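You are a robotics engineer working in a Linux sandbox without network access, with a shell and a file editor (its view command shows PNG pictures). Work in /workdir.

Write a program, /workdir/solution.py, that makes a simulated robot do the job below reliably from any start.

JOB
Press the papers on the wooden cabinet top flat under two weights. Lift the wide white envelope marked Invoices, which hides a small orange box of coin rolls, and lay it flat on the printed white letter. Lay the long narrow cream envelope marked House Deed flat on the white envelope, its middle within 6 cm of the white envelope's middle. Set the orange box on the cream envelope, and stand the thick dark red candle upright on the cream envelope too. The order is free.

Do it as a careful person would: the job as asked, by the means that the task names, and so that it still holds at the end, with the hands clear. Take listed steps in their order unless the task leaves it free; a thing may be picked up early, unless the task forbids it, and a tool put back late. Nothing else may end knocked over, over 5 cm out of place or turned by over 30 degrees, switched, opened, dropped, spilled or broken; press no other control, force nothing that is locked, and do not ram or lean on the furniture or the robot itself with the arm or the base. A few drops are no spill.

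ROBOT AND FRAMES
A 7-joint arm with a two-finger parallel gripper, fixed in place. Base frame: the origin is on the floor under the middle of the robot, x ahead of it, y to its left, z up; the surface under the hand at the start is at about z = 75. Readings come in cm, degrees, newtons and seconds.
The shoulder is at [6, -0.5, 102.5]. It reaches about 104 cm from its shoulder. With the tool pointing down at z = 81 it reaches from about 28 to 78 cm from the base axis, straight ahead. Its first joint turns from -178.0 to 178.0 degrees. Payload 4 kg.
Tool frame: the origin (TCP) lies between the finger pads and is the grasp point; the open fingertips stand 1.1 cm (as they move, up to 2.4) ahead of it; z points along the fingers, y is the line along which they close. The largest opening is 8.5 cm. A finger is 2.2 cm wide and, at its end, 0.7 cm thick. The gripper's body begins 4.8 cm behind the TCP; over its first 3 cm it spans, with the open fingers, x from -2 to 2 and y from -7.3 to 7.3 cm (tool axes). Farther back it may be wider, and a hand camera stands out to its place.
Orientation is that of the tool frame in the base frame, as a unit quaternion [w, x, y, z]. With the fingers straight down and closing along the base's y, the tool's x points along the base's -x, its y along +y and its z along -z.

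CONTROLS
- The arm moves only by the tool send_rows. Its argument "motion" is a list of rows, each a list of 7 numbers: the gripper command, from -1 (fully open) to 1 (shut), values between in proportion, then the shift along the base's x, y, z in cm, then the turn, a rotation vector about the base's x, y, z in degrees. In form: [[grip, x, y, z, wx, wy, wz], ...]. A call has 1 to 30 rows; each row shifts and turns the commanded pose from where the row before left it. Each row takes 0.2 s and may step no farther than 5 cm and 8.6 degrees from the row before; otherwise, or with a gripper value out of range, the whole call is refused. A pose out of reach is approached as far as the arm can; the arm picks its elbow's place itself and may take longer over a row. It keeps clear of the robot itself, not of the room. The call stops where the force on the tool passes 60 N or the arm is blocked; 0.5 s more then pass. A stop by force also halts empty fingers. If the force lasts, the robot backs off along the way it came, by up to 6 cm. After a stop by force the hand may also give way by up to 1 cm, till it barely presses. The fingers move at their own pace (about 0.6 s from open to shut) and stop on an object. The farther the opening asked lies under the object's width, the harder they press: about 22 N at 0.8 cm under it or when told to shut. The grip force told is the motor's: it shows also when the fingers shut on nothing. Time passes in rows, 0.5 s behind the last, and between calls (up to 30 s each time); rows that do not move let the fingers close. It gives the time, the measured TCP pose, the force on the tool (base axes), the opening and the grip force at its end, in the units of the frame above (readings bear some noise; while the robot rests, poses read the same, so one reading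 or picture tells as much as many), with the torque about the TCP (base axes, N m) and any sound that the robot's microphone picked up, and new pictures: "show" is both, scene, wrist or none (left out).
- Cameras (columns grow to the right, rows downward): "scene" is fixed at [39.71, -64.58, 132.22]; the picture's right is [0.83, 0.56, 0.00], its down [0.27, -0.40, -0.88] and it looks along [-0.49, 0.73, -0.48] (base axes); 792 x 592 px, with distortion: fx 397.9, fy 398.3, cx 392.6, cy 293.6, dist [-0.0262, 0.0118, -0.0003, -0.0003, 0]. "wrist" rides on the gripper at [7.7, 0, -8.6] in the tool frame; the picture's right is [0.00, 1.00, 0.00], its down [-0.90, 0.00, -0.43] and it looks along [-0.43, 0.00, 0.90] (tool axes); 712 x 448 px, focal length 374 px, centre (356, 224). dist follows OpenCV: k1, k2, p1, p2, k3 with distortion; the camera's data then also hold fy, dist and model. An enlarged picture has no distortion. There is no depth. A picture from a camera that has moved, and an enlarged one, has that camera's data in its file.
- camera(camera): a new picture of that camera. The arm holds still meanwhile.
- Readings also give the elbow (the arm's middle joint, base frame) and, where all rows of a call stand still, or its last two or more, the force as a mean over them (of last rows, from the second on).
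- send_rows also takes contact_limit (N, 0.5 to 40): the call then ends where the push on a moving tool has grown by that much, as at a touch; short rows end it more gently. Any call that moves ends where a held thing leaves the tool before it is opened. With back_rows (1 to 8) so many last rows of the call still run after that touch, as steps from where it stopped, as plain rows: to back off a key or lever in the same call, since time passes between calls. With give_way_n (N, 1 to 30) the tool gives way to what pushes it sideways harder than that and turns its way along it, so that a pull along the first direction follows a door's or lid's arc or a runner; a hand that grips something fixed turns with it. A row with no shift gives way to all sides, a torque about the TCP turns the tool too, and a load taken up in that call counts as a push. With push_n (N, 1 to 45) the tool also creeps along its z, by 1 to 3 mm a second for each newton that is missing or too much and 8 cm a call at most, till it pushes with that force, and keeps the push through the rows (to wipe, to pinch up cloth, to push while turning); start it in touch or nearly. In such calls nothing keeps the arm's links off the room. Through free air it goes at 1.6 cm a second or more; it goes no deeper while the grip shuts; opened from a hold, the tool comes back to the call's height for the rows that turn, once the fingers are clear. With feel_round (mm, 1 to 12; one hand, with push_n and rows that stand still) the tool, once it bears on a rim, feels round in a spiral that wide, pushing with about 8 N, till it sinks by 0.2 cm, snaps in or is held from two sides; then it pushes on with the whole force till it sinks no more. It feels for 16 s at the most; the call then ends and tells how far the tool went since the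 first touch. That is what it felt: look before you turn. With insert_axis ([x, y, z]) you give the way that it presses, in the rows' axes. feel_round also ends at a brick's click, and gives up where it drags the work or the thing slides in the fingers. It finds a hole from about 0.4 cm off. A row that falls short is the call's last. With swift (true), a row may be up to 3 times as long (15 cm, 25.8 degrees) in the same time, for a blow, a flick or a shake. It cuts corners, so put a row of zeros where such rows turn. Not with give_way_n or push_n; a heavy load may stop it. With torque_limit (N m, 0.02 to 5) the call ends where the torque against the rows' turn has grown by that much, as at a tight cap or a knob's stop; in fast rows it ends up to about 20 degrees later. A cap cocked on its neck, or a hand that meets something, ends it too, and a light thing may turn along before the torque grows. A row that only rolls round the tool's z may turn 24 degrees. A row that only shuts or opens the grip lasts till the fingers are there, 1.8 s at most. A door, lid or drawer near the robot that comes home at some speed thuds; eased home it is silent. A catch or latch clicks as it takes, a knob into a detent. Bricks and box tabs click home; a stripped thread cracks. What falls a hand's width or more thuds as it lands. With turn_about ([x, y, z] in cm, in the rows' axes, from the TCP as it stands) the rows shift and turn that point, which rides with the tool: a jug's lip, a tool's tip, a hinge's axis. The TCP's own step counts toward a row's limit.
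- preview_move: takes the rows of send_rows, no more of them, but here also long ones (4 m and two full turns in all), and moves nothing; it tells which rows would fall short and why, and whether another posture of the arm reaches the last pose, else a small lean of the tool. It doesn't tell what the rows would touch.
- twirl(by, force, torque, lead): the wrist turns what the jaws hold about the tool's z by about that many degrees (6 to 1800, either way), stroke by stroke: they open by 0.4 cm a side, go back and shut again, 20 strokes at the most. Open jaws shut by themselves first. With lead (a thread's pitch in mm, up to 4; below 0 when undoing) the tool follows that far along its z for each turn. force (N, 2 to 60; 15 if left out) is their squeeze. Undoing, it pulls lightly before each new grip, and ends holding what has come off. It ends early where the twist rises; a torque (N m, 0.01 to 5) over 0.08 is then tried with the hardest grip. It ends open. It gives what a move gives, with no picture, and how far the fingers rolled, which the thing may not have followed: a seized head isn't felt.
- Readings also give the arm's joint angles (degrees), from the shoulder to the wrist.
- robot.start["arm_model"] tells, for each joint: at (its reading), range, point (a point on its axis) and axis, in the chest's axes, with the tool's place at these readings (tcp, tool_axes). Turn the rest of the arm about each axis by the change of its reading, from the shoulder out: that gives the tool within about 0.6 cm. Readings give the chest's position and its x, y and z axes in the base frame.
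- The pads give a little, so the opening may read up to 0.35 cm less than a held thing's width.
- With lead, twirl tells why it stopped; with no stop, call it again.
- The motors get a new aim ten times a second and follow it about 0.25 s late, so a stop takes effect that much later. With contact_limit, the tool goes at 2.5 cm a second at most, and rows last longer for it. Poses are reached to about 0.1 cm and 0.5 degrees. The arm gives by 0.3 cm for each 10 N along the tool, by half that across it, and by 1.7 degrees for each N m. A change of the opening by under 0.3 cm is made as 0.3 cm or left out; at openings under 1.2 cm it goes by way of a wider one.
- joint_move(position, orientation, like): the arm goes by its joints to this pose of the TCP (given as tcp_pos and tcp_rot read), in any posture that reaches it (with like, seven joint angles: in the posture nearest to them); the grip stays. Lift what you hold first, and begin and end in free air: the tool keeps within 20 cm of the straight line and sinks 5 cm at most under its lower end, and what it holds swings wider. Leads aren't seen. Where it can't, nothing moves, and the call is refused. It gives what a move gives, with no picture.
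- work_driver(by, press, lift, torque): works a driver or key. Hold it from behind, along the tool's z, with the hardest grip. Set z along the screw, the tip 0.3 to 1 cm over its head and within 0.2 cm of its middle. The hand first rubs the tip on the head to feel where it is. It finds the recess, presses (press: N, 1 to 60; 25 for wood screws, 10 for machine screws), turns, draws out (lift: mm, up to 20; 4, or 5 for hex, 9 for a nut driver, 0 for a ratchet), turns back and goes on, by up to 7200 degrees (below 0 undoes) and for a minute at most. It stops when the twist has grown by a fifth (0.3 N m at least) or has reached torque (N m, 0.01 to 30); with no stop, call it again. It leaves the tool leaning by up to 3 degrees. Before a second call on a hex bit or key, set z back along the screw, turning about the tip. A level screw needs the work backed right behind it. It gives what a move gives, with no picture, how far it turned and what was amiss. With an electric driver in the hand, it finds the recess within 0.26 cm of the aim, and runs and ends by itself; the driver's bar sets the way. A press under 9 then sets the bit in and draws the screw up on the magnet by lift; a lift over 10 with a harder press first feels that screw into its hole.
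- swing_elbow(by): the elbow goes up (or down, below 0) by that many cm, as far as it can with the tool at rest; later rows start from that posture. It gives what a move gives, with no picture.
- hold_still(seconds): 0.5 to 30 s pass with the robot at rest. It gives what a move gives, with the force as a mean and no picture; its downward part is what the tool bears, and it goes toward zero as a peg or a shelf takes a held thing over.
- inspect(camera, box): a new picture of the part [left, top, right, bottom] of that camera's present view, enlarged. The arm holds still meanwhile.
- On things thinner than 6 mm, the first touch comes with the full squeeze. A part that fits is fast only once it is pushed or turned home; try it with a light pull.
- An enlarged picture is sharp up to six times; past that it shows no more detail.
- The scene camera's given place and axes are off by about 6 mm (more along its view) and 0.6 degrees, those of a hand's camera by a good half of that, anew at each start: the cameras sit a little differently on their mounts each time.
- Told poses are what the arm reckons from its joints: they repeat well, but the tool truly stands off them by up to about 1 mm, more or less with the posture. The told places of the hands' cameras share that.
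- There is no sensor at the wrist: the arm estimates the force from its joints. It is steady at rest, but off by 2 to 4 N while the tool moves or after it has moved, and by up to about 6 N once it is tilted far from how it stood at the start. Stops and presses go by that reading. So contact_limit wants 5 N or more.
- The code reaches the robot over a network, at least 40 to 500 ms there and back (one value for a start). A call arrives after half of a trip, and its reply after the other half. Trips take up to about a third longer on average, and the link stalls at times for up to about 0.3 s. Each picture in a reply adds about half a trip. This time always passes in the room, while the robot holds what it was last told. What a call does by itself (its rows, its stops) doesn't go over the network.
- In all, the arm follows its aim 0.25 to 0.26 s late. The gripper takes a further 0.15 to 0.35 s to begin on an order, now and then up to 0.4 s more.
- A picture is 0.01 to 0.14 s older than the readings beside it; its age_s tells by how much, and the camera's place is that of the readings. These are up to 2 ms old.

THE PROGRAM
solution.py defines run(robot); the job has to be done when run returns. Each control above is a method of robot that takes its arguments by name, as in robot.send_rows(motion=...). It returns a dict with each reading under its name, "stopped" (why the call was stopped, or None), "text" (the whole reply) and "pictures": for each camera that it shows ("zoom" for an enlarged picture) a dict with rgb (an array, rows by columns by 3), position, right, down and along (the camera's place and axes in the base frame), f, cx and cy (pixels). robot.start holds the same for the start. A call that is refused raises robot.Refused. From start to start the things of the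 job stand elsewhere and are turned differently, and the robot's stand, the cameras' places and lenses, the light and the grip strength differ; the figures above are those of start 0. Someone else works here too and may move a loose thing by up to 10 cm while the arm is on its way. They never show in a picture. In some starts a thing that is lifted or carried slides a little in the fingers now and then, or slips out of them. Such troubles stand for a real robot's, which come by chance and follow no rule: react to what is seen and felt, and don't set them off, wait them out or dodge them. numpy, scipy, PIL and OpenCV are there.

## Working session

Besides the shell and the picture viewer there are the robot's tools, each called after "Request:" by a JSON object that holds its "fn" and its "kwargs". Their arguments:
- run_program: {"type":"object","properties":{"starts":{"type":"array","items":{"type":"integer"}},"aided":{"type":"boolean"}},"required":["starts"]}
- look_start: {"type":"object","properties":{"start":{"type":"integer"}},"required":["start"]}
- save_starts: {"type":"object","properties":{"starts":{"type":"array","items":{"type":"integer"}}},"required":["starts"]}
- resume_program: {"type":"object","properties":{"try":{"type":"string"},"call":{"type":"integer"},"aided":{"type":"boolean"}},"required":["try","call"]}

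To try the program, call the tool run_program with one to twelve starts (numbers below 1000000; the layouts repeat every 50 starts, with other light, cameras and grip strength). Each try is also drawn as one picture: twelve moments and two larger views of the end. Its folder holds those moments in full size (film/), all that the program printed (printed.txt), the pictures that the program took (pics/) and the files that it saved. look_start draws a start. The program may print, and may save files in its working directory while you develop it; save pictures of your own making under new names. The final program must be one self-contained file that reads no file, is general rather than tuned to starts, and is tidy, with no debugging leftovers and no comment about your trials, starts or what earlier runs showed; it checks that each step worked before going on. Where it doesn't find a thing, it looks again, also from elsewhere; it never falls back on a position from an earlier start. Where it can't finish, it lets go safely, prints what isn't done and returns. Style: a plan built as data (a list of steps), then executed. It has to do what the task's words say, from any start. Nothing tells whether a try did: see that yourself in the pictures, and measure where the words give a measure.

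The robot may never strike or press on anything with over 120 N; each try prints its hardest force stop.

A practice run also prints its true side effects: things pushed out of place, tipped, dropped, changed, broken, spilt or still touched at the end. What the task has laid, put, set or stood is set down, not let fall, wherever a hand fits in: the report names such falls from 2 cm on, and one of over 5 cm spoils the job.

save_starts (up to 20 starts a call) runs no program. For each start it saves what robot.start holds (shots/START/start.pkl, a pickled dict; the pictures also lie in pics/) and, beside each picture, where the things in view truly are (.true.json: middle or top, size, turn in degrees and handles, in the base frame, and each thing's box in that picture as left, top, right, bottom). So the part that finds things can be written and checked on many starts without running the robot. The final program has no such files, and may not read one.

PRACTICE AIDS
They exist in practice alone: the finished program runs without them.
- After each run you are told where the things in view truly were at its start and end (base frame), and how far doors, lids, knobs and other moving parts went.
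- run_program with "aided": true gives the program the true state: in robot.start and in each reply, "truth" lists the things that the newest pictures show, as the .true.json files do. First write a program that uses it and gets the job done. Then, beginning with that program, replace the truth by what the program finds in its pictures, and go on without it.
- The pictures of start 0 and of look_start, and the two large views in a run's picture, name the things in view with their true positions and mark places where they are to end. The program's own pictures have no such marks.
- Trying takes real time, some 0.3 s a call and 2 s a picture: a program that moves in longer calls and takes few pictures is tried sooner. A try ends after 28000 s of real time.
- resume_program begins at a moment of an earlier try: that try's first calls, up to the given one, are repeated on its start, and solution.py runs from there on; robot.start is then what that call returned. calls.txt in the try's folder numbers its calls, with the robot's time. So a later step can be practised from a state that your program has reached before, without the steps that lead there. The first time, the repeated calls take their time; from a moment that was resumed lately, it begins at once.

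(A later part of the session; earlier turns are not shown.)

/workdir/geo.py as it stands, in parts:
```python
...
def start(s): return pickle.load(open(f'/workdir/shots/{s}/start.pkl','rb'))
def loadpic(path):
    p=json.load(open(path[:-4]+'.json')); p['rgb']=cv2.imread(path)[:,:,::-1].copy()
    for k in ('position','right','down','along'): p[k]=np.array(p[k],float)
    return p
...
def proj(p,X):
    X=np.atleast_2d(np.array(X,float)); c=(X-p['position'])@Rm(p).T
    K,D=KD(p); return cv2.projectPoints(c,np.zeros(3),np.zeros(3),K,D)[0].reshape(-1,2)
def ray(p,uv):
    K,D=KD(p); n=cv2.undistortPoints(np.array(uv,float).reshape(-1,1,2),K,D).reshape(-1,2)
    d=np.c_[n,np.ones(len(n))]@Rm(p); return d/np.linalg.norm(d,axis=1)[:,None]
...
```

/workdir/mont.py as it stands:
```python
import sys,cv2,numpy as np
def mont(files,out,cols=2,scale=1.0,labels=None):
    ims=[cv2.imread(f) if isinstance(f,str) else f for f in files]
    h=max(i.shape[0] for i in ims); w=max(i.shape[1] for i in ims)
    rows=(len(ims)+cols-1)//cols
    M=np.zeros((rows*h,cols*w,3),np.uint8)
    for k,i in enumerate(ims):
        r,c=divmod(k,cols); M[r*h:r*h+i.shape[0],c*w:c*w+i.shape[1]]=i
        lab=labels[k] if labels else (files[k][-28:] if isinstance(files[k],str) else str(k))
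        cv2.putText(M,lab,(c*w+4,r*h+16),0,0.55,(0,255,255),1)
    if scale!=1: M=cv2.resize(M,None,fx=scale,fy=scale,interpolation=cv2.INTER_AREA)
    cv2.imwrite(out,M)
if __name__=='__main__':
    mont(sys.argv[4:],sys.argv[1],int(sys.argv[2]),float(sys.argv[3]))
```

```bash
cd /workdir; ls runs/004_start0 runs/004_start0/pics; cat runs/004_start0/calls.txt; grep -v "^chest\|^{'name" runs/004_start0/printed.txt | cut -c1-900 | head -75; python3 mont.py v/a.png 4 0.8 runs/004_start0/pics/*zoom*.png
```

```text
runs/004_start0:
calls.txt
film
film.png
pics
printed.txt
solution.py

runs/004_start0/pics:
000_scene.json
000_scene.png
000_wrist.json
000_wrist.png
002_wrist.json
002_wrist.png
003_wrist.json
003_wrist.png
004_wrist.json
004_wrist.png
006_scene.json
006_scene.png
009_zoom.json
009_zoom.png
011_zoom.json
011_zoom.png
014_zoom.json
014_zoom.png
016_zoom.json
016_zoom.png
1 1.1 s send_rows
2 2.6 s send_rows
3 5.0 s send_rows
4 7.1 s send_rows
5 9.7 s send_rows
6 10.2 s preview_move
7 11.8 s send_rows
8 12.2 s inspect
9 14.5 s send_rows
10 14.9 s inspect
11 17.1 s send_rows
12 17.5 s inspect
13 19.6 s send_rows
14 20.0 s inspect
time_s: 0.0
tcp_pos: [36.35, 9.7, 115.35]
tcp_rot: [0.0, 0.0, 1.0, 0.0]
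contact_force: [0.0, 0.0, 0.0]
wrist_torque: [0.0, 0.0, 0.0]
opening: 8.51
finger_force: 0.1
joint angles: [4.3, 1.1, -13.5, 85.8, 0.3, 93.2, 162.2]
elbow: [6.7, -0.49, 144.61]
['Refused', 'start']
dict_keys(['stopped', 'text', 'time_s', 'tcp_pos', 'tcp_rot', 'contact_force', 'wrist_torque', 'opening', 'finger_force', 'joint angles', 'elbow', 'chest position', 'chest axes', 'truth', 'pictures', 'arm_model'])
time_s: 1.1
tcp_pos: [30.29, 9.7, 115.38]
tcp_rot: [0.002, 0.0, 1.0, 0.0]
contact_force: [-0.3, 0.7, -1.3]
wrist_torque: [0.2, -0.08, -0.08]
opening: 8.51
finger_force: 0.1
joint angles: [4.7, -7.1, -14.0, 93.0, -1.7, 93.7, 161.3]
elbow: [0.7, -0.99, 144.2]
joints allow a turn about the tool's z of: [300.0, -10.0]
dict_keys(['stopped', 'text', 'time_s', 'tcp_pos', 'tcp_rot', 'contact_force', 'wrist_torque', 'opening', 'finger_force', 'joint angles', 'elbow', "joints allow a turn about the tool's z of", 'chest position', 'chest axes', 'truth', 'pictures'])
time_s: 2.6
tcp_pos: [30.34, 9.7, 115.35]
tcp_rot: [0.0, 0.0, 1.0, 0.0]
contact_force: [-0.2, 0.8, -1.3]
mean force: [-0.21, 0.81, -1.29]
wrist_torque: [0.19, -0.1, -0.1]
opening: 8.51
finger_force: 0.0
joint angles: [4.7, -6.9, -13.9, 92.8, -1.7, 93.9, 161.3]
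elbow: [0.89, -1.0, 144.2]
joints allow a turn about the tool's z of: [300.0, -10.0]
time_s: 5.0
tcp_pos: [30.34, 9.7, 115.36]
tcp_rot: [0.0, 0.0, 1.0, 0.0]
contact_force: [-0.3, 0.9, -1.3]
mean force: [-0.22, 0.82, -1.29]
wrist_torque: [0.17, -0.12, -0.09]
opening: 4.19
finger_force: 0.0
joint angles: [4.7, -6.9, -13.9, 92.8, -1.7, 93.9, 161.3]
elbow: [0.89, -1.0, 144.2]
joints allow a turn about the tool's z of: [300.0, -10.0]
time_s: 7.1
tcp_pos: [30.34, 9.7, 115.36]
tcp_rot: [0.0, 0.0, 1.0, 0.0]
contact_force: [-0.2, 0.7, -1.3]
mean force: [-0.23, 0.82, -1.27]
wrist_torque: [0.2, -0.1, -0.09]
opening: 0.85
finger_force: 0.2
joint angles: [4.7, -6.9, -13.9, 92.8, -1.7, 93.9, 161.3]
elbow: [0.89, -1.0, 144.2]
joints allow a turn about the tool's z of: [300.0, -10.0]
time_s: 9.7
tcp_pos: [30.32, 9.7, 115.36]
tcp_rot: [0.0, 0.47, 0.883, -0.003]
contact_force: [0.6, 0.6, -1.1]
wrist_torque: [0.07, -0.18, 0.02]
opening: 8.51
finger_force: 0.1
joint angles: [0.2, -6.8, -17.9, 92.6, -1.9, 94.1, 105.9]
elbow: [0.79, -0.61, 144.19]
joints allow a turn about the tool's z of: [250.0, -70.0]
{'stopped': None, 'text': 'every row is in reach', 'every row is in reach': '', 'truth': [{'name': 'invoice envelope', 'centre': [31.5, 28.0, 80.3], 'size': [16.5, 21.5, 0.7], 'yaw': 0.0, 'tilt': 0, 'foot_top_z': [80.0, 80.7]}, {'name': 'letter', 'centre': [33.5, 5.0, 75.0], 'corners': [[39.3, 16.5, 75.0], [25.4, 15.0, 75.0], [27.7, -6.5, 75.0], [41.6, -5.0, 75.0]], 'top_z': 75.0, 'own_corners': [[27.7, -6.5, 75.0], [41.6, -5.0, 75.0], [39.3, 16.5, 75.0], [25.4, 15.0, 75.0]], 'lies_open': 1.0}, {'name': 'deed envelope', 'centre': [37.5, 73.0, 80.9], 'size': [24.0, 10.5, 0.6], 'yaw': 90.0, 'tilt': 0, 'foot_top_z': [80.6, 81.2]}, {'name': 'coin roll box', 'centre': [31.5, 28.0, 77.5], 'size': [7.0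, 10.0, 5.0], 'yaw': 90.0, 'tilt': 0, 'foot_top_z': [75.0, 80.0]}, {'name': 'pillar candle', 'centre': [30.4, 53.3, 86.2], 'size': [6.6, 6.6, 22.5], 'yaw': -31.0, 'tilt': 0, 'foot_top_z': [75.0, 9
time_s: 11.8
tcp_pos: [30.32, 9.7, 115.36]
tcp_rot: [0.0, 0.468, 0.884, -0.002]
contact_force: [0.5, 0.6, -1.2]
mean force: [0.54, 0.61, -1.16]
wrist_torque: [0.05, -0.18, 0.02]
opening: 8.51
finger_force: 0.1
joint angles: [0.2, -6.8, -17.9, 92.6, -1.9, 94.1, 106.1]
```

View /workdir/v/a.png

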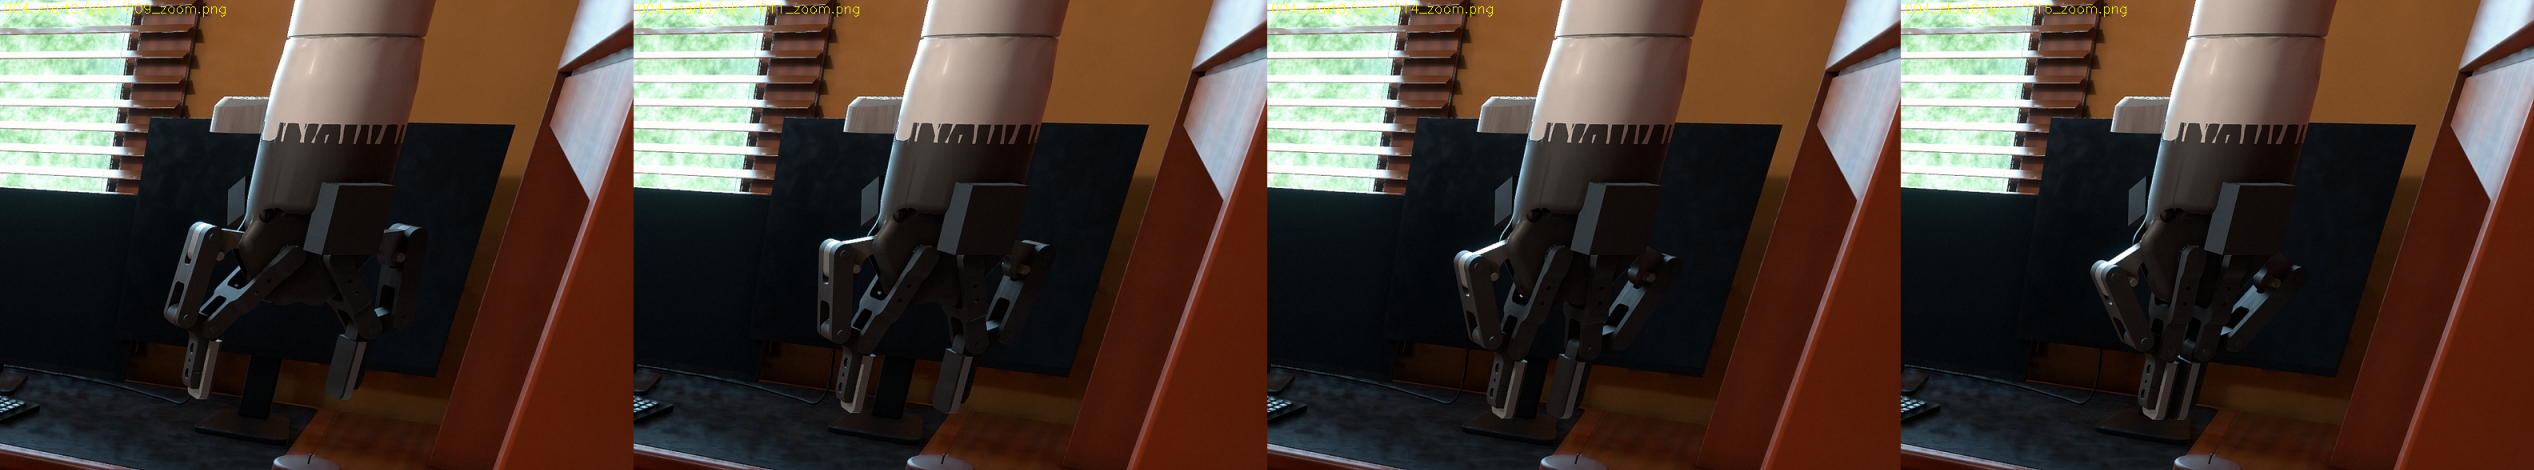

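```bash
cd /workdir; cat > dev.py <<'E'
import numpy as np
from scipy.spatial.transform import Rotation as Ro
def quat2R(q): return Ro.from_quat([q[1],q[2],q[3],q[0]]).as_matrix()
def R2quat(R):
    q=Ro.from_matrix(R).as_quat(); return [float(q[3]),float(q[0]),float(q[1]),float(q[2])]
def down(yaw=0,lean=0):
    return Ro.from_euler('z',yaw,degrees=True).as_matrix()@Ro.from_euler('y',-lean,degrees=True).as_matrix()@np.diag([-1.,1,-1])
class D:
    def __init__(s,robot): s.r=robot; s.last=robot.start; s.g=-1
    def pose(s): return np.array(s.last['tcp_pos']),quat2R(s.last['tcp_rot'])
    def go(s,p=None,R=None,g=None,step=3,rstep=7,show='none',**kw):
        p0,R0=s.pose(); p=p0 if p is None else np.array(p,float); R=R0 if R is None else R
        if g is not None: s.g=g
        w=Ro.from_matrix(R@R0.T).as_rotvec(degrees=True)
        n=int(max(np.ceil(np.linalg.norm(p-p0)/step),np.ceil(np.linalg.norm(w)/rstep),1))
        rows=[[s.g,*map(float,(p-p0)/n),*map(float,w/n)]]*n+[[s.g,0,0,0,0,0,0]]*2
        while rows:
            s.last=s.r.send_rows(motion=rows[:30],show=show if len(rows)<=30 else 'none',**kw); rows=rows[30:]
            if s.last['stopped']: print('STOP',s.last['stopped']); break
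        print(s.last['time_s'],s.last['tcp_pos'],s.last['tcp_rot'],s.last['joint angles'],s.last['contact_force'],s.last['opening'])
        return s.last
E
cat > solution.py <<'E'
import sys; sys.path.insert(0,'/workdir')
import numpy as np, geo
from dev import *
def run(robot):
    d=D(robot); sc=robot.start['pictures']['scene']
    def zoom(P,h):
        uv=geo.proj(sc,P)[0]; robot.inspect(camera='scene',box=[int(uv[0]-h),int(uv[1]-h),int(uv[0]+h),int(uv[1]+h)])
    d.go([30,9.7,115])
    d.go([30,-10,118],down(-10))
    d.go([22,-28,122],down(-64))
    zoom([22,-28,128],110)
    d.go(g=0.85); zoom([22,-28,128],110)
    d.go(R=down(26),g=-1); zoom([22,-28,130],120)
    d.go([30,-10,115],down(0)); d.go([30,15,112],down(0),show='wrist')
    d.go([22,45,108],down(0,10),show='wrist')
    d.go([20,62,103],down(0,15),show='wrist')
    d.go([18,62,88],down(0,45),show='wrist')
    d.go([14,55,100],down(0,60),show='wrist')
E
```

```text
(no output)
```

Request:
{"fn": "run_program", "kwargs": {"starts": [0], "aided": true}}

```text
start 0: the program crashed; ended at 14 s after 8 calls; force stops 0; side effects: none; picture: runs/005_start0/film.png
truly, at the start (base frame, cm): invoice envelope middle [31.5, 28.0, 80.3], turned 0.0 degrees; letter middle [33.5, 5.0, 75.0], its own corners [[27.7, -6.5, 75.0], [41.6, -5.0, 75.0], [39.3, 16.5, 75.0], [25.4, 15.0, 75.0]], 100% lying open; deed envelope middle [37.5, 73.0, 80.9], turned 90.0 degrees; coin roll box middle [31.5, 28.0, 77.5], turned 90.0 degrees; pillar candle middle [30.4, 53.3, 86.2], turned -31.0 degrees; framed lake photo middle [54.5, 2.8, 88.3], turned -97.0 degrees; hutch fourth door middle [42.8, 1.2, 151.0], turned to 0.0 degrees (shut 0.0, open 95.0); pale blue award panel middle [53.1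, -12.4, 87.7], turned -100.0 degrees; small framed photo middle [52.0, 36.7, 86.2], turned -85.0 degrees
truly, at the end (base frame, cm): invoice envelope middle [31.5, 28.0, 80.3], turned 0.0 degrees; letter middle [33.5, 5.0, 75.0], its own corners [[27.7, -6.5, 75.0], [41.6, -5.0, 75.0], [39.3, 16.5, 75.0], [25.4, 15.0, 75.0]], 100% lying open; deed envelope middle [37.5, 73.0, 80.9], turned 90.0 degrees; coin roll box middle [31.5, 28.0, 77.5], turned 90.0 degrees; pillar candle middle [30.4, 53.3, 86.2], turned -31.0 degrees
truly, parts that move: hutch fourth door turns from 0 (shut) to 95 (open) degrees: 0 at the start, 0 to 0 on the way, 0 at the end
1.8 [29.99, 9.69, 114.98] [0.0, 0.0, 1.0, 0.0] [4.8, -7.5, -13.9, 94.0, -1.8, 93.2, 161.3] [0.5, 1.3, -1.0] 8.51
4.6 [29.96, -9.98, 117.94] [0.001, 0.086, 0.996, 0.0] [44.1, -15.0, 48.3, 89.7, 11.3, 100.0, 175.4] [-1.1, 1.3, -0.5] 8.51
7.6 [21.93, -27.95, 122.07] [0.0, 0.532, 0.847, -0.001] [46.3, -16.4, 81.9, 73.4, 17.3, 108.2, 156.5] [-0.1, 0.6, 0.1] 8.51
10.7 [21.94, -27.94, 122.06] [0.0, 0.532, 0.847, -0.001] [46.3, -16.4, 81.9, 73.4, 17.3, 108.2, 156.5] [-0.1, 0.6, 0.1] 0.65
13.6 [22.04, -27.93, 121.9] [0.001, 0.195, 0.981, 0.0] [59.7, -33.1, 64.8, 73.5, 33.7, 117.3, 175.6] [-0.8, 1.2, -1.1] 8.51
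Traceback (most recent call last):
  File "solution.py", line 13, in run
    d.go(R=down(26),g=-1); zoom([22,-28,130],120)
                           ~~~~^^^^^^^^^^^^^^^^^^
  File "solution.py", line 7, in zoom
    uv=geo.proj(sc,P)[0]; robot.inspect(camera='scene',box=[int(uv[0]-h),int(uv[1]-h),int(uv[0]+h),int(uv[1]+h)])
                          ~~~~~~~~~~~~~^^^^^^^^^^^^^^^^^^^^^^^^^^^^^^^^^^^^^^^^^^^^^^^^^^^^^^^^^^^^^^^^^^^^^^^^^^
Refused: -15 is not a number from 0 to 592
```

```bash
cd /workdir; cat > solution.py <<'E'
import sys; sys.path.insert(0,'/workdir')
import numpy as np, geo
from dev import *
def run(robot):
    d=D(robot); sc=robot.start['pictures']['scene']
    def zoom(P,h):
        uv=geo.proj(sc,P)[0]; robot.inspect(camera='scene',box=[max(0,int(uv[0]-h)),max(0,int(uv[1]-h)),int(uv[0]+h),int(uv[1]+h)])
    d.go([30,9.7,115],down(-40))
    d.go([30,-10,118],down(-90))
    d.go([22,-28,120],down(-154)); zoom([22,-28,128],110)
    d.go([30,-10,115],down(-90)); d.go([30,15,112],down(-30)); d.go([30,25,112],down(0),show='wrist')
    d.go([22,45,108],down(0,10),show='wrist')
    d.go([18,62,103],down(0,15),show='wrist')
    d.go([16,62,88],down(0,45),show='wrist')
    d.go([14,55,100],down(0,45),show='wrist')
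E
```

```text
(no output)
```

Request:
{"fn": "run_program", "kwargs": {"starts": [0], "aided": true}}

```text
start 0: the program ran to its end; ended at 30 s after 11 calls; force stops 0; side effects: none; picture: runs/006_start0/film.png
truly, at the start (base frame, cm): invoice envelope middle [31.5, 28.0, 80.3], turned 0.0 degrees; letter middle [33.5, 5.0, 75.0], its own corners [[27.7, -6.5, 75.0], [41.6, -5.0, 75.0], [39.3, 16.5, 75.0], [25.4, 15.0, 75.0]], 100% lying open; deed envelope middle [37.5, 73.0, 80.9], turned 90.0 degrees; coin roll box middle [31.5, 28.0, 77.5], turned 90.0 degrees; pillar candle middle [30.4, 53.3, 86.2], turned -31.0 degrees; framed lake photo middle [54.5, 2.8, 88.3], turned -97.0 degrees; hutch fourth door middle [42.8, 1.2, 151.0], turned to 0.0 degrees (shut 0.0, open 95.0); pale blue award panel middle [53.1, -12.4, 87.7], turned -100.0 degrees; small framed photo middle [52.0, 36.7, 86.2], turned -85.0 degrees
truly, at the end (base frame, cm): invoice envelope middle [31.5, 28.0, 80.3], turned 0.0 degrees; letter middle [33.5, 5.0, 75.0], its own corners [[27.7, -6.5, 75.0], [41.6, -5.0, 75.0], [39.3, 16.5, 75.0], [25.4, 15.0, 75.0]], 100% lying open; deed envelope middle [37.5, 73.0, 80.9], turned 90.0 degrees; coin roll box middle [31.5, 28.0, 77.5], turned 90.0 degrees; pillar candle middle [30.4, 53.3, 86.2], turned -31.0 degrees; black award plaque middle [48.5, 48.9, 86.2], turned -92.0 degrees; book middle [40.2, 73.6, 79.8], turned -74.0 degrees; book middle [40.1, 73.5, 78.1], turned -71.0 degrees; book middle [39.8, 73.6, 76.1], turned -71.0 degrees; book middle [47.2, 44.8, 78.7], turned -93.0 degrees; book middle [46.9, 45.2, 76.2], turned -93.0 degrees; small framed photo middle [52.0, 36.7, 86.2],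 turned -85.0 degrees
truly, parts that move: hutch fourth door turns from 0 (shut) to 95 (open) degrees: 0 at the start, 0 to 0 on the way, 0 at the end; hutch third door turns from 0 (shut) to 95 (open) degrees: 0 at the start, 0 to 0 on the way, 0 at the end
2.4 [30.05, 9.7, 115.03] [0.001, 0.344, 0.939, 0.001] [3.3, -7.5, -15.1, 93.9, -2.0, 93.1, 121.4] [1.1, 1.5, -0.7] 8.51
5.3 [29.88, -9.99, 117.96] [-0.002, 0.706, 0.708, 0.002] [-14.4, -7.3, 7.3, 88.7, 0.7, 98.7, 111.9] [0.0, 1.4, -1.4] 8.51
8.6 [22.01, -28.0, 119.95] [-0.002, 0.975, 0.224, -0.001] [-33.8, 1.6, 28.0, 76.9, -0.7, 102.0, 87.6] [-0.9, 1.3, 0.1] 8.51
12.5 [30.01, -10.0, 114.94] [0.003, 0.706, 0.708, 0.0] [-13.1, -8.0, 7.9, 94.8, 1.3, 92.7, 111.1] [-0.4, -0.9, -0.5] 8.51
15.6 [29.95, 15.08, 111.95] [0.002, 0.258, 0.966, 0.0] [9.1, -4.0, -20.9, 96.5, -1.2, 87.1, 120.2] [-0.3, 0.0, -0.9] 8.51
17.9 [30.08, 24.94, 112.04] [-0.003, 0.004, 1.0, -0.003] [19.3, 6.4, -30.0, 86.9, 3.1, 88.0, 130.3] [-0.5, -0.1, 0.0] 8.51
21.1 [21.98, 45.02, 107.93] [0.088, -0.003, 0.996, 0.0] [54.3, 24.8, -36.0, 74.4, 24.4, 85.1, 90.5] [1.0, -0.6, -1.3] 8.51
24.0 [17.98, 62.03, 103.07] [0.128, 0.001, 0.992, 0.001] [77.3, 49.5, -29.2, 39.1, 36.6, 96.0, 86.1] [0.3, 0.4, -2.7] 8.51
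26.7 [16.07, 61.96, 87.94] [0.386, 0.001, 0.923, 0.0] [94.7, 58.8, -14.3, 60.9, 56.7, 82.5, 57.2] [0.4, -0.8, -2.8] 8.51
29.2 [13.96, 55.06, 100.03] [0.383, -0.001, 0.924, 0.0] [95.4, 42.7, -16.8, 70.9, 53.0, 89.3, 59.0] [2.1, 1.0, -3.9] 8.51
```

```bash
cd /workdir; ls runs/005_start0/pics runs/006_start0/pics | grep png; python3 - <<'E'
from geo import *
from dev import *
from mont import mont
import glob
L=sorted(glob.glob('runs/005_start0/pics/*zoom.png'))+sorted(glob.glob('runs/006_start0/pics/*zoom.png'))
poses=[([21.93,-27.95,122.07],[0.0,0.532,0.847,-0.001]),([21.94,-27.94,122.06],[0.0,0.532,0.847,-0.001]),([22.01,-28.0,119.95],[-0.002,0.975,0.224,-0.001])]
ims=[]
for k,(f,(t,q)) in enumerate(zip(L,poses)):
    p=loadpic(f);R=quat2R(q); im=(255*(p['rgb'][:,:,::-1]/255.)**0.55).astype(np.uint8).copy()
    for a in range(-10,11,2):
        for z in range(-20,5,2):
            P=np.array(t)+R@(np.array([0,a,z]) if k<2 else np.array([a,0,z])); uv=proj(p,P)[0]
            cv2.circle(im,(int(uv[0]),int(uv[1])),2 if (a or z) else 4,(0,255,0) if a and z%10 else (0,0,255),-1)
    ims.append(im[:,100:-100])
mont(ims,'v/a.png',3,1)
mont(sorted(glob.glob('runs/006_start0/pics/*wrist.png'))[1:],'v/b.png',2,1)
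E
```

```text
000_scene.png
000_wrist.png
005_zoom.png
007_zoom.png
000_scene.png
000_wrist.png
005_zoom.png
009_wrist.png
011_wrist.png
012_wrist.png
014_wrist.png
015_wrist.png
```

View /workdir/v/a.png

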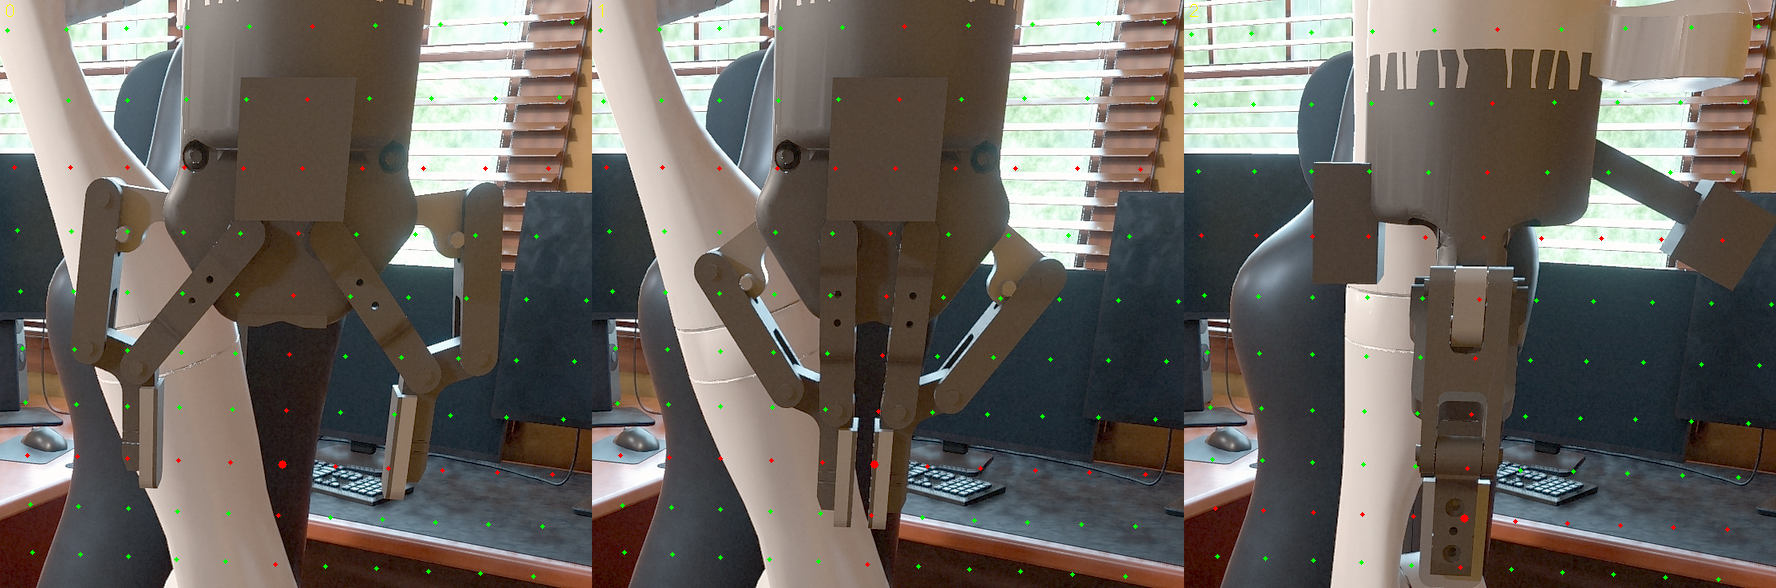

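View /workdir/v/b.png

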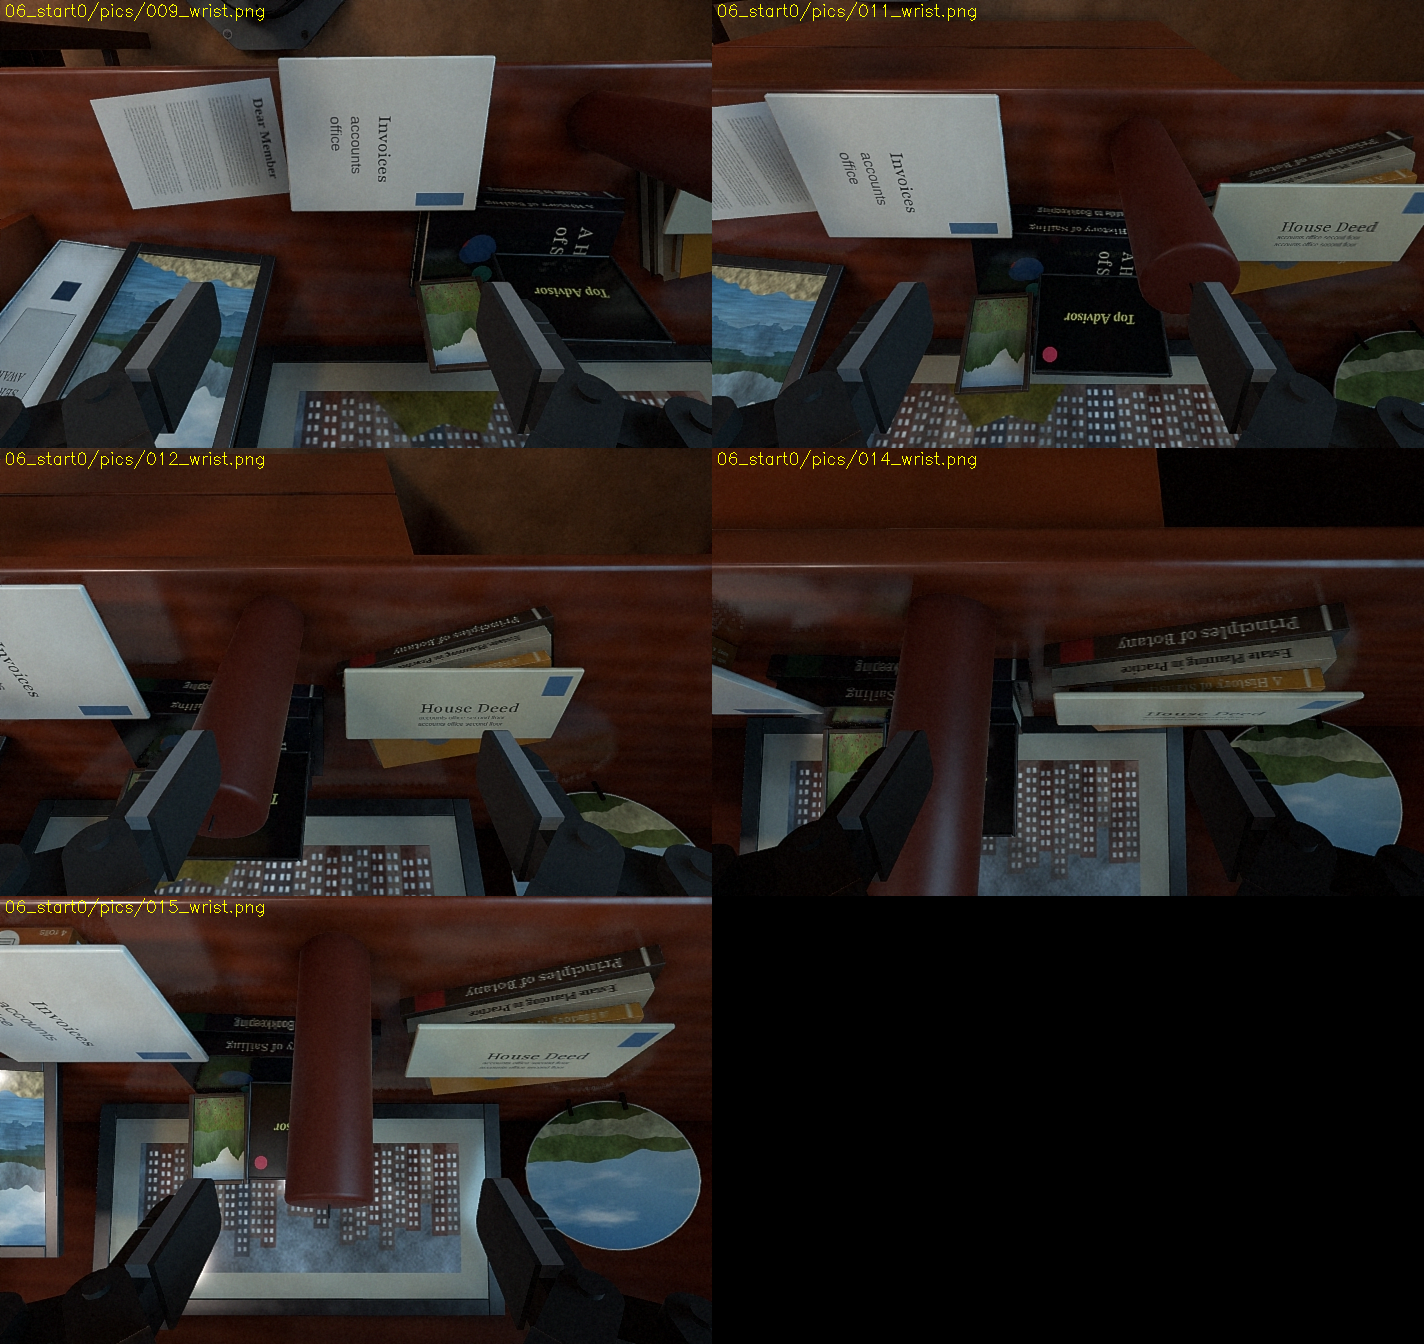

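```bash
cd /workdir; cat > kin.py <<'E'
import numpy as np
from scipy.spatial.transform import Rotation as Ro
SH=np.array([6,0,102.48])
def rotax(a,t):
    a=np.asarray(a,float);K=np.array([[0,-a[2],a[1]],[a[2],0,-a[0]],[-a[1],a[0],0]])
    t=np.asarray(t)[...,None,None]; return np.eye(3)+np.sin(t)*K+(1-np.cos(t))*(K@K)
PT=np.array([[6,0,-12.84],[6,-.54,0],[6,-1.175,21.035],[6,-.54,42.075],[6,.1,62.92],[6,.115,73.515],[6,.135,90.26],[6,.135,104.465]])+[0,0,102.48]
AX=np.array([[0,0,1],[0,1,0],[0,0,-1],[0,1,0],[0,0,-1],[0,1,0],[0,0,-1.]])
T0=np.diag([-1.,-1,1])
LO=np.array([-175,-126,-175,2,-175,-117,-175.]);HI=np.array([175,126,175,145,175,117,175.])
def fk(q):
    q=np.radians(q);R=np.broadcast_to(np.eye(3),q.shape[:-1]+(3,3));p=np.broadcast_to(PT[0],q.shape[:-1]+(3,));P=[p];A=[]
    for i in range(7):
        A.append(R@AX[i]);R=R@rotax(AX[i],q[...,i]);p=p+R@(PT[i+1]-PT[i]);P.append(p)
    return np.stack(P,-2),np.stack(A,-2),R@T0
def side(phi,th,roll=0):
    return Ro.from_euler('ZYX',[phi,th,roll],degrees=True).as_matrix()@np.array([[0,0,1],[1,0,0],[0,1,0.]])
def down(yaw=0,lean=0):
    return Ro.from_euler('ZY',[yaw,-lean],degrees=True).as_matrix()@np.diag([-1.,1,-1])
def wrap(a): return (a+180)%360-180
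def ik(p,R,psi,ws=1,it=3):
    psi=np.radians(np.asarray(psi,float));W=p-30.95*R[:,2]-SH;D=np.linalg.norm(W);u=W/D
    a,b=42.08,31.44;c=np.clip((a*a+D*D-b*b)/(2*a*D),-1,1)
    v=np.array([0,0,1])-u*u[2];v/=np.linalg.norm(v);w=np.cross(u,v)
    n=np.cos(psi)[:,None]*v+np.sin(psi)[:,None]*w
    e=c*u+np.sqrt(1-c*c)*n;f=W-a*e;f/=np.linalg.norm(f,axis=1)[:,None]
    q=np.zeros((len(psi),7));q[:,0]=np.arctan2(e[:,1],e[:,0]);q[:,1]=np.arccos(e[:,2])
    M=rotax(AX[0],q[:,0])@rotax(AX[1],q[:,1]);g=np.einsum('nji,nj->ni',M,f)
    q[:,2]=-np.arctan2(g[:,1],g[:,0]);q[:,3]=np.arccos(np.clip(g[:,2],-1,1))
    M=M@rotax(AX[2],q[:,2])@rotax(AX[3],q[:,3]);g=np.einsum('nji,j->ni',M,R[:,2])
    q[:,4]=-np.arctan2(ws*g[:,1],ws*g[:,0]);q[:,5]=ws*np.arccos(np.clip(g[:,2],-1,1))
    M=M@rotax(AX[4],q[:,4])@rotax(AX[5],q[:,5]);g=np.einsum('nji,j->ni',M,-R[:,0])
    q[:,6]=-np.arctan2(g[:,1],g[:,0]);q=np.degrees(q)
    for k in range(it+1):
        P,A,Rr=fk(q);err=np.c_[p-P[:,7],30*Ro.from_matrix(R@Rr.transpose(0,2,1)).as_rotvec()]
        if k==it: break
        J=np.concatenate([np.cross(A,P[:,7:]-P[:,:7]),30*A],2).transpose(0,2,1)
        q=q+np.degrees(np.einsum('nij,ni->nj',J,np.linalg.solve(J@J.transpose(0,2,1)+np.eye(6)*1.,err[...,None])[...,0]))
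    return wrap(q),np.linalg.norm(err,axis=1)
def spheres(q):
    P,A,R=fk(q);S=[];r=[]
    for t in (.3,.45,.6,.75): S.append(P[...,1,:]+t*(P[...,3,:]-P[...,1,:]));r.append(5.5)
    for s in (-2.5,2.5): S.append(P[...,3,:]+s*A[...,3,:]);r.append(5.5)
    for t in (.25,.45,.65,.82): S.append(P[...,3,:]+t*(P[...,5,:]-P[...,3,:]));r.append(4.8)
    for s in (-2,2): S.append(P[...,5,:]+s*A[...,5,:]);r.append(4.2)
    for x,y,z,k in [(0,0,-25,4.5),(0,0,-20,4.2),(0,0,-15,4.2),(0,0,-10,4.2),(6,2.5,-16,2.5),(6,-2.5,-16,2.5),(8,0,-10,2.4),(-4.3,0,-10.4,2.4)]:
        S.append(P[...,7,:]+R@np.array([x,y,z]));r.append(k)
    return np.stack(S,-2),np.array(r)
def boxd(S,lo,hi):
    d=np.maximum(np.array(lo)-S,S-np.array(hi));return np.linalg.norm(np.maximum(d,0),axis=-1)+np.minimum(d.max(-1),0)
def cyld(S,c,rad,top):
    d=np.stack([np.linalg.norm(S[...,:2]-c,axis=-1)-rad,S[...,2]-top],-1);return np.linalg.norm(np.maximum(d,0),axis=-1)+np.minimum(d.max(-1),0)
def clear(q,dx,dy,candle=None):
    S,r=spheres(q);C=S-[dx,dy,0];o={}
    o['cab']=boxd(C,[24.5,-23,0],[90,200,75]);o['hutch']=boxd(C,[42,-21,122],[90,200,200]);o['panel']=boxd(C,[42.4,-21,0],[90,-18,200])
    o['photos']=boxd(C,[46,-18,0],[90,14,102]);o['chair']=boxd(C,[-60,35,0],[-24,90,140])
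    o['plate']=boxd(S,[-10,-12.5,0],[15.3,22.5,74]);o['mast']=cyld(S,[-7,18],3.2,160);o['head']=boxd(S,[-11,9,146],[5,27,162])
    b=cyld(S,[6,0],6.5,108);b[...,:4]=99;o['base']=b
    if candle is not None:o['candle']=cyld(C,candle,3.3,98.5)
    return {k:(v-r).min(-1) for k,v in o.items()}
def report(name,p,R,dx,dy,candle=None):
    p=np.array(p)+[dx,dy,0];out=[]
    for ws in (1,-1):
        psi=np.arange(-120,121,10);q,e=ik(p,R,psi,ws);o=clear(q,dx,dy,candle);c=np.min(list(o.values()),0)
        m=np.minimum(q-LO,HI-q).min(1);ok=(e<.1)&(m>2)&(c>0.5)
        if ok.any():
            k=np.argmax(np.where(ok,np.minimum(c,m/3)-abs(psi)*.002,-9));w=min(o,key=lambda n:o[n][k])
            out.append(f"ws{ws} psi[{psi[ok].min()},{psi[ok].max()}] best {psi[k]} c={c[k]:.1f}({w}) m={m[k]:.0f} q={q[k].round().astype(int).tolist()}")
    print(name,(dx,dy),*(out or ['NONE']),sep='\n    ' if len(out)>1 else ' ')
E
python3 - <<'E'
from kin import *
from geo import *
d=start(24);P,A,R=fk(np.array(d['arm_model']['at']));print(P[7],d['tcp_pos'])
p=d['pictures']['scene']
for uv in [(20,187),(400,148),(640,119),(20,142),(400,119)]:
    r=ray(p,uv)[0];print((p['position']+r*(57.3-p['position'][0])/r[0]-[15,-10,0]).round(1))
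for st in [(0,0),(0,-10),(15,-10)]:
    report('inv pick',[31.5,18.3,82.3],side(90,10),*st)
    report('inv place',[33,-5,79],side(90,28),*st)
    report('deed pick',[33.3,63.5,82],side(10,8),*st,candle=[30.4,53.3])
    for b in (35,45,60):
        c,s=np.cos(np.radians(b-10)),np.sin(np.radians(b-10))
        report(f'deed place {b}',[32.5-4.2*c+9.5*s,5-4.2*s-9.5*c,79],side(b,28),*st)
    report('box place',[33,0,79],down(0),*st)
    report('candle pick',[33,54,95],down(0),*st)
    report('candle place',[30,10,97],down(0),*st)
E
```

```text
[ 47.75218998  -4.54041675 106.08128948] [47.78, -4.56, 106.08]
[ 42.3 105.1 128.9]
[ 42.3  51.3 131.5]
[ 42.3  12.7 134.4]
[ 42.3 101.3 134.7]
[ 42.3  51.4 135.6]
inv pick
    (0, 0)
    ws1 psi[-30,110] best 30 c=4.8(cab) m=15 q=[-48, 76, -27, 130, -57, 45, -86]
    ws-1 psi[-30,110] best 30 c=4.8(cab) m=15 q=[-48, 76, -27, 130, 123, -45, 94]
inv place
    (0, 0)
    ws1 psi[-10,120] best 0 c=4.0(panel) m=35 q=[-50, 59, 0, 110, -37, 71, -98]
    ws-1 psi[-10,120] best 0 c=4.0(panel) m=32 q=[-50, 59, 0, 110, 143, -71, 82]
deed pick
    (0, 0)
    ws1 psi[-20,60] best 0 c=2.0(candle) m=38 q=[93, 76, 0, 70, 92, 79, -56]
    ws-1 psi[-20,60] best 0 c=2.0(candle) m=38 q=[93, 76, 0, 70, -88, -79, 124]
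deed place 35 (0, 0) NONE
deed place 45
    (0, 0)
    ws1 psi[-30,110] best 80 c=4.5(cab) m=8 q=[-116, 97, -68, 137, 67, 27, 141]
    ws-1 psi[-30,110] best 80 c=4.5(cab) m=7 q=[-116, 96, -68, 138, -113, -26, -40]
deed place 60
    (0, 0)
    ws1 psi[-20,120] best 0 c=4.5(cab) m=18 q=[-58, 58, 0, 127, -64, 60, -85]
    ws-1 psi[-20,120] best 0 c=4.5(cab) m=18 q=[-58, 58, 0, 127, 116, -60, 95]
box place
    (0, 0)
    ws1 psi[-110,110] best 50 c=6.3(photos) m=8 q=[-47, 52, -72, 137, 72, 52, 103]
    ws-1 psi[-110,110] best 50 c=6.3(photos) m=8 q=[-47, 52, -72, 137, -108, -52, -77]
candle pick
    (0, 0)
    ws1 psi[-100,100] best -80 c=3.8(hutch) m=14 q=[91, 65, 91, 59, -69, 103, 150]
    ws-1 psi[-100,100] best -80 c=3.8(hutch) m=14 q=[91, 65, 91, 59, 111, -103, -30]
candle place
    (0, 0)
    ws1 psi[-110,80] best 20 c=6.4(hutch) m=24 q=[-58, 14, -92, 121, 16, 60, 138]
    ws-1 psi[-110,80] best 30 c=6.2(hutch) m=19 q=[-55, 22, -96, 121, -156, -63, -54]
inv pick
    (0, -10)
    ws1 psi[-40,110] best 20 c=4.8(cab) m=24 q=[-56, 70, -19, 121, -40, 60, -97]
    ws-1 psi[-40,110] best 20 c=4.8(cab) m=24 q=[-56, 70, -19, 121, 140, -60, 82]
inv place
    (0, -10)
    ws1 psi[-20,120] best 0 c=4.0(panel) m=34 q=[-58, 62, 0, 93, -28, 83, -103]
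    ws-1 psi[-20,120] best 0 c=4.0(panel) m=24 q=[-58, 62, 0, 93, 151, -83, 77]
deed pick
    (0, -10)
    ws1 psi[-10,40] best 0 c=2.0(candle) m=37 q=[93, 70, 0, 94, 94, 80, -74]
    ws-1 psi[-10,40] best 0 c=2.0(candle) m=37 q=[93, 70, 0, 94, -86, -80, 106]
deed place 35
    (0, -10)
    ws1 psi[-50,120] best 0 c=4.5(cab) m=15 q=[-82, 58, 0, 130, -67, 59, -82]
    ws-1 psi[-50,120] best 0 c=4.5(cab) m=15 q=[-82, 58, 0, 130, 113, -59, 98]
deed place 45
    (0, -10)
    ws1 psi[-40,120] best 0 c=4.5(cab) m=23 q=[-75, 58, 0, 122, -60, 62, -90]
    ws-1 psi[-40,120] best 0 c=4.5(cab) m=23 q=[-75, 58, 0, 122, 120, -62, 90]
deed place 60
    (0, -10)
    ws1 psi[-50,120] best 0 c=4.5(cab) m=34 q=[-65, 59, 0, 111, -51, 69, -99]
    ws-1 psi[-50,120] best 0 c=4.5(cab) m=34 q=[-65, 59, 0, 111, 129, -69, 81]
box place
    (0, -10)
    ws1 psi[-110,110] best 50 c=6.3(photos) m=11 q=[-66, 53, -71, 134, 71, 53, 126]
    ws-1 psi[-110,110] best 50 c=6.3(photos) m=11 q=[-66, 53, -71, 134, -109, -53, -54]
candle pick
    (0, -10)
    ws1 psi[-90,40] best -40 c=3.8(hutch) m=25 q=[90, 42, 59, 82, -36, 77, 150]
    ws-1 psi[-100,40] best -40 c=3.8(hutch) m=31 q=[90, 42, 59, 81, 144, -77, -30]
candle place
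    (0, -10)
    ws1 psi[-110,110] best 30 c=6.8(hutch) m=21 q=[-85, 21, -103, 124, 23, 63, 150]
    ws-1 psi[-110,110] best 40 c=6.5(hutch) m=21 q=[-79, 28, -106, 124, -150, -67, -41]
inv pick
    (15, -10)
    ws1 psi[-30,120] best 0 c=4.8(cab) m=30 q=[-29, 68, 0, 99, -60, 87, -101]
    ws-1 psi[-30,120] best 0 c=4.8(cab) m=30 q=[-29, 68, 0, 99, 120, -87, 78]
inv place
    (15, -10)
    ws1 psi[-40,90] best 0 c=4.0(panel) m=24 q=[-45, 69, 0, 71, -38, 93, -117]
    ws-1 psi[-40,120] best 0 c=4.0(panel) m=24 q=[-45, 69, 0, 71, 142, -93, 63]
deed pick
    (15, -10)
    ws1 psi[-40,120] best 0 c=2.0(candle) m=42 q=[76, 71, 0, 91, 111, 75, -73]
    ws-1 psi[-40,120] best 0 c=2.0(candle) m=42 q=[76, 71, 0, 91, -69, -75, 107]
deed place 35
    (15, -10)
    ws1 psi[-50,120] best 0 c=4.5(cab) m=24 q=[-58, 58, 0, 121, -86, 62, -92]
    ws-1 psi[-50,120] best 0 c=4.5(cab) m=25 q=[-58, 58, 0, 120, 94, -62, 88]
deed place 45
    (15, -10)
    ws1 psi[-50,120] best 0 c=4.5(cab) m=35 q=[-55, 59, 0, 110, -74, 65, -102]
    ws-1 psi[-50,120] best 0 c=4.5(cab) m=35 q=[-55, 59, 0, 110, 106, -65, 78]
deed place 60
    (15, -10)
    ws1 psi[-50,120] best 0 c=4.5(cab) m=45 q=[-50, 62, 0, 94, -61, 72, -114]
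    ws-1 psi[-50,120] best 0 c=4.5(cab) m=45 q=[-50, 62, 0, 94, 119, -72, 66]
box place
    (15, -10)
    ws1 psi[-110,110] best -10 c=6.3(photos) m=24 q=[-2, 38, 16, 109, -17, 36, -151]
    ws-1 psi[-110,110] best 20 c=6.3(photos) m=27 q=[-34, 42, -31, 108, -148, -39, -16]
candle pick
    (15, -10)
    ws1 psi[-100,100] best -60 c=4.2(hutch) m=13 q=[71, 58, 71, 57, -53, 94, 162]
    ws-1 psi[-100,100] best -80 c=4.3(hutch) m=14 q=[73, 66, 91, 57, 111, -103, -14]
candle place
    (15, -10)
    ws1 psi[-100,100] best -30 c=6.9(hutch) m=23 q=[48, 25, 67, 104, -25, 67, -152]
    ws-1 psi[-100,100] best 30 c=6.8(hutch) m=23 q=[-44, 29, -65, 101, -152, -68, -29]
```

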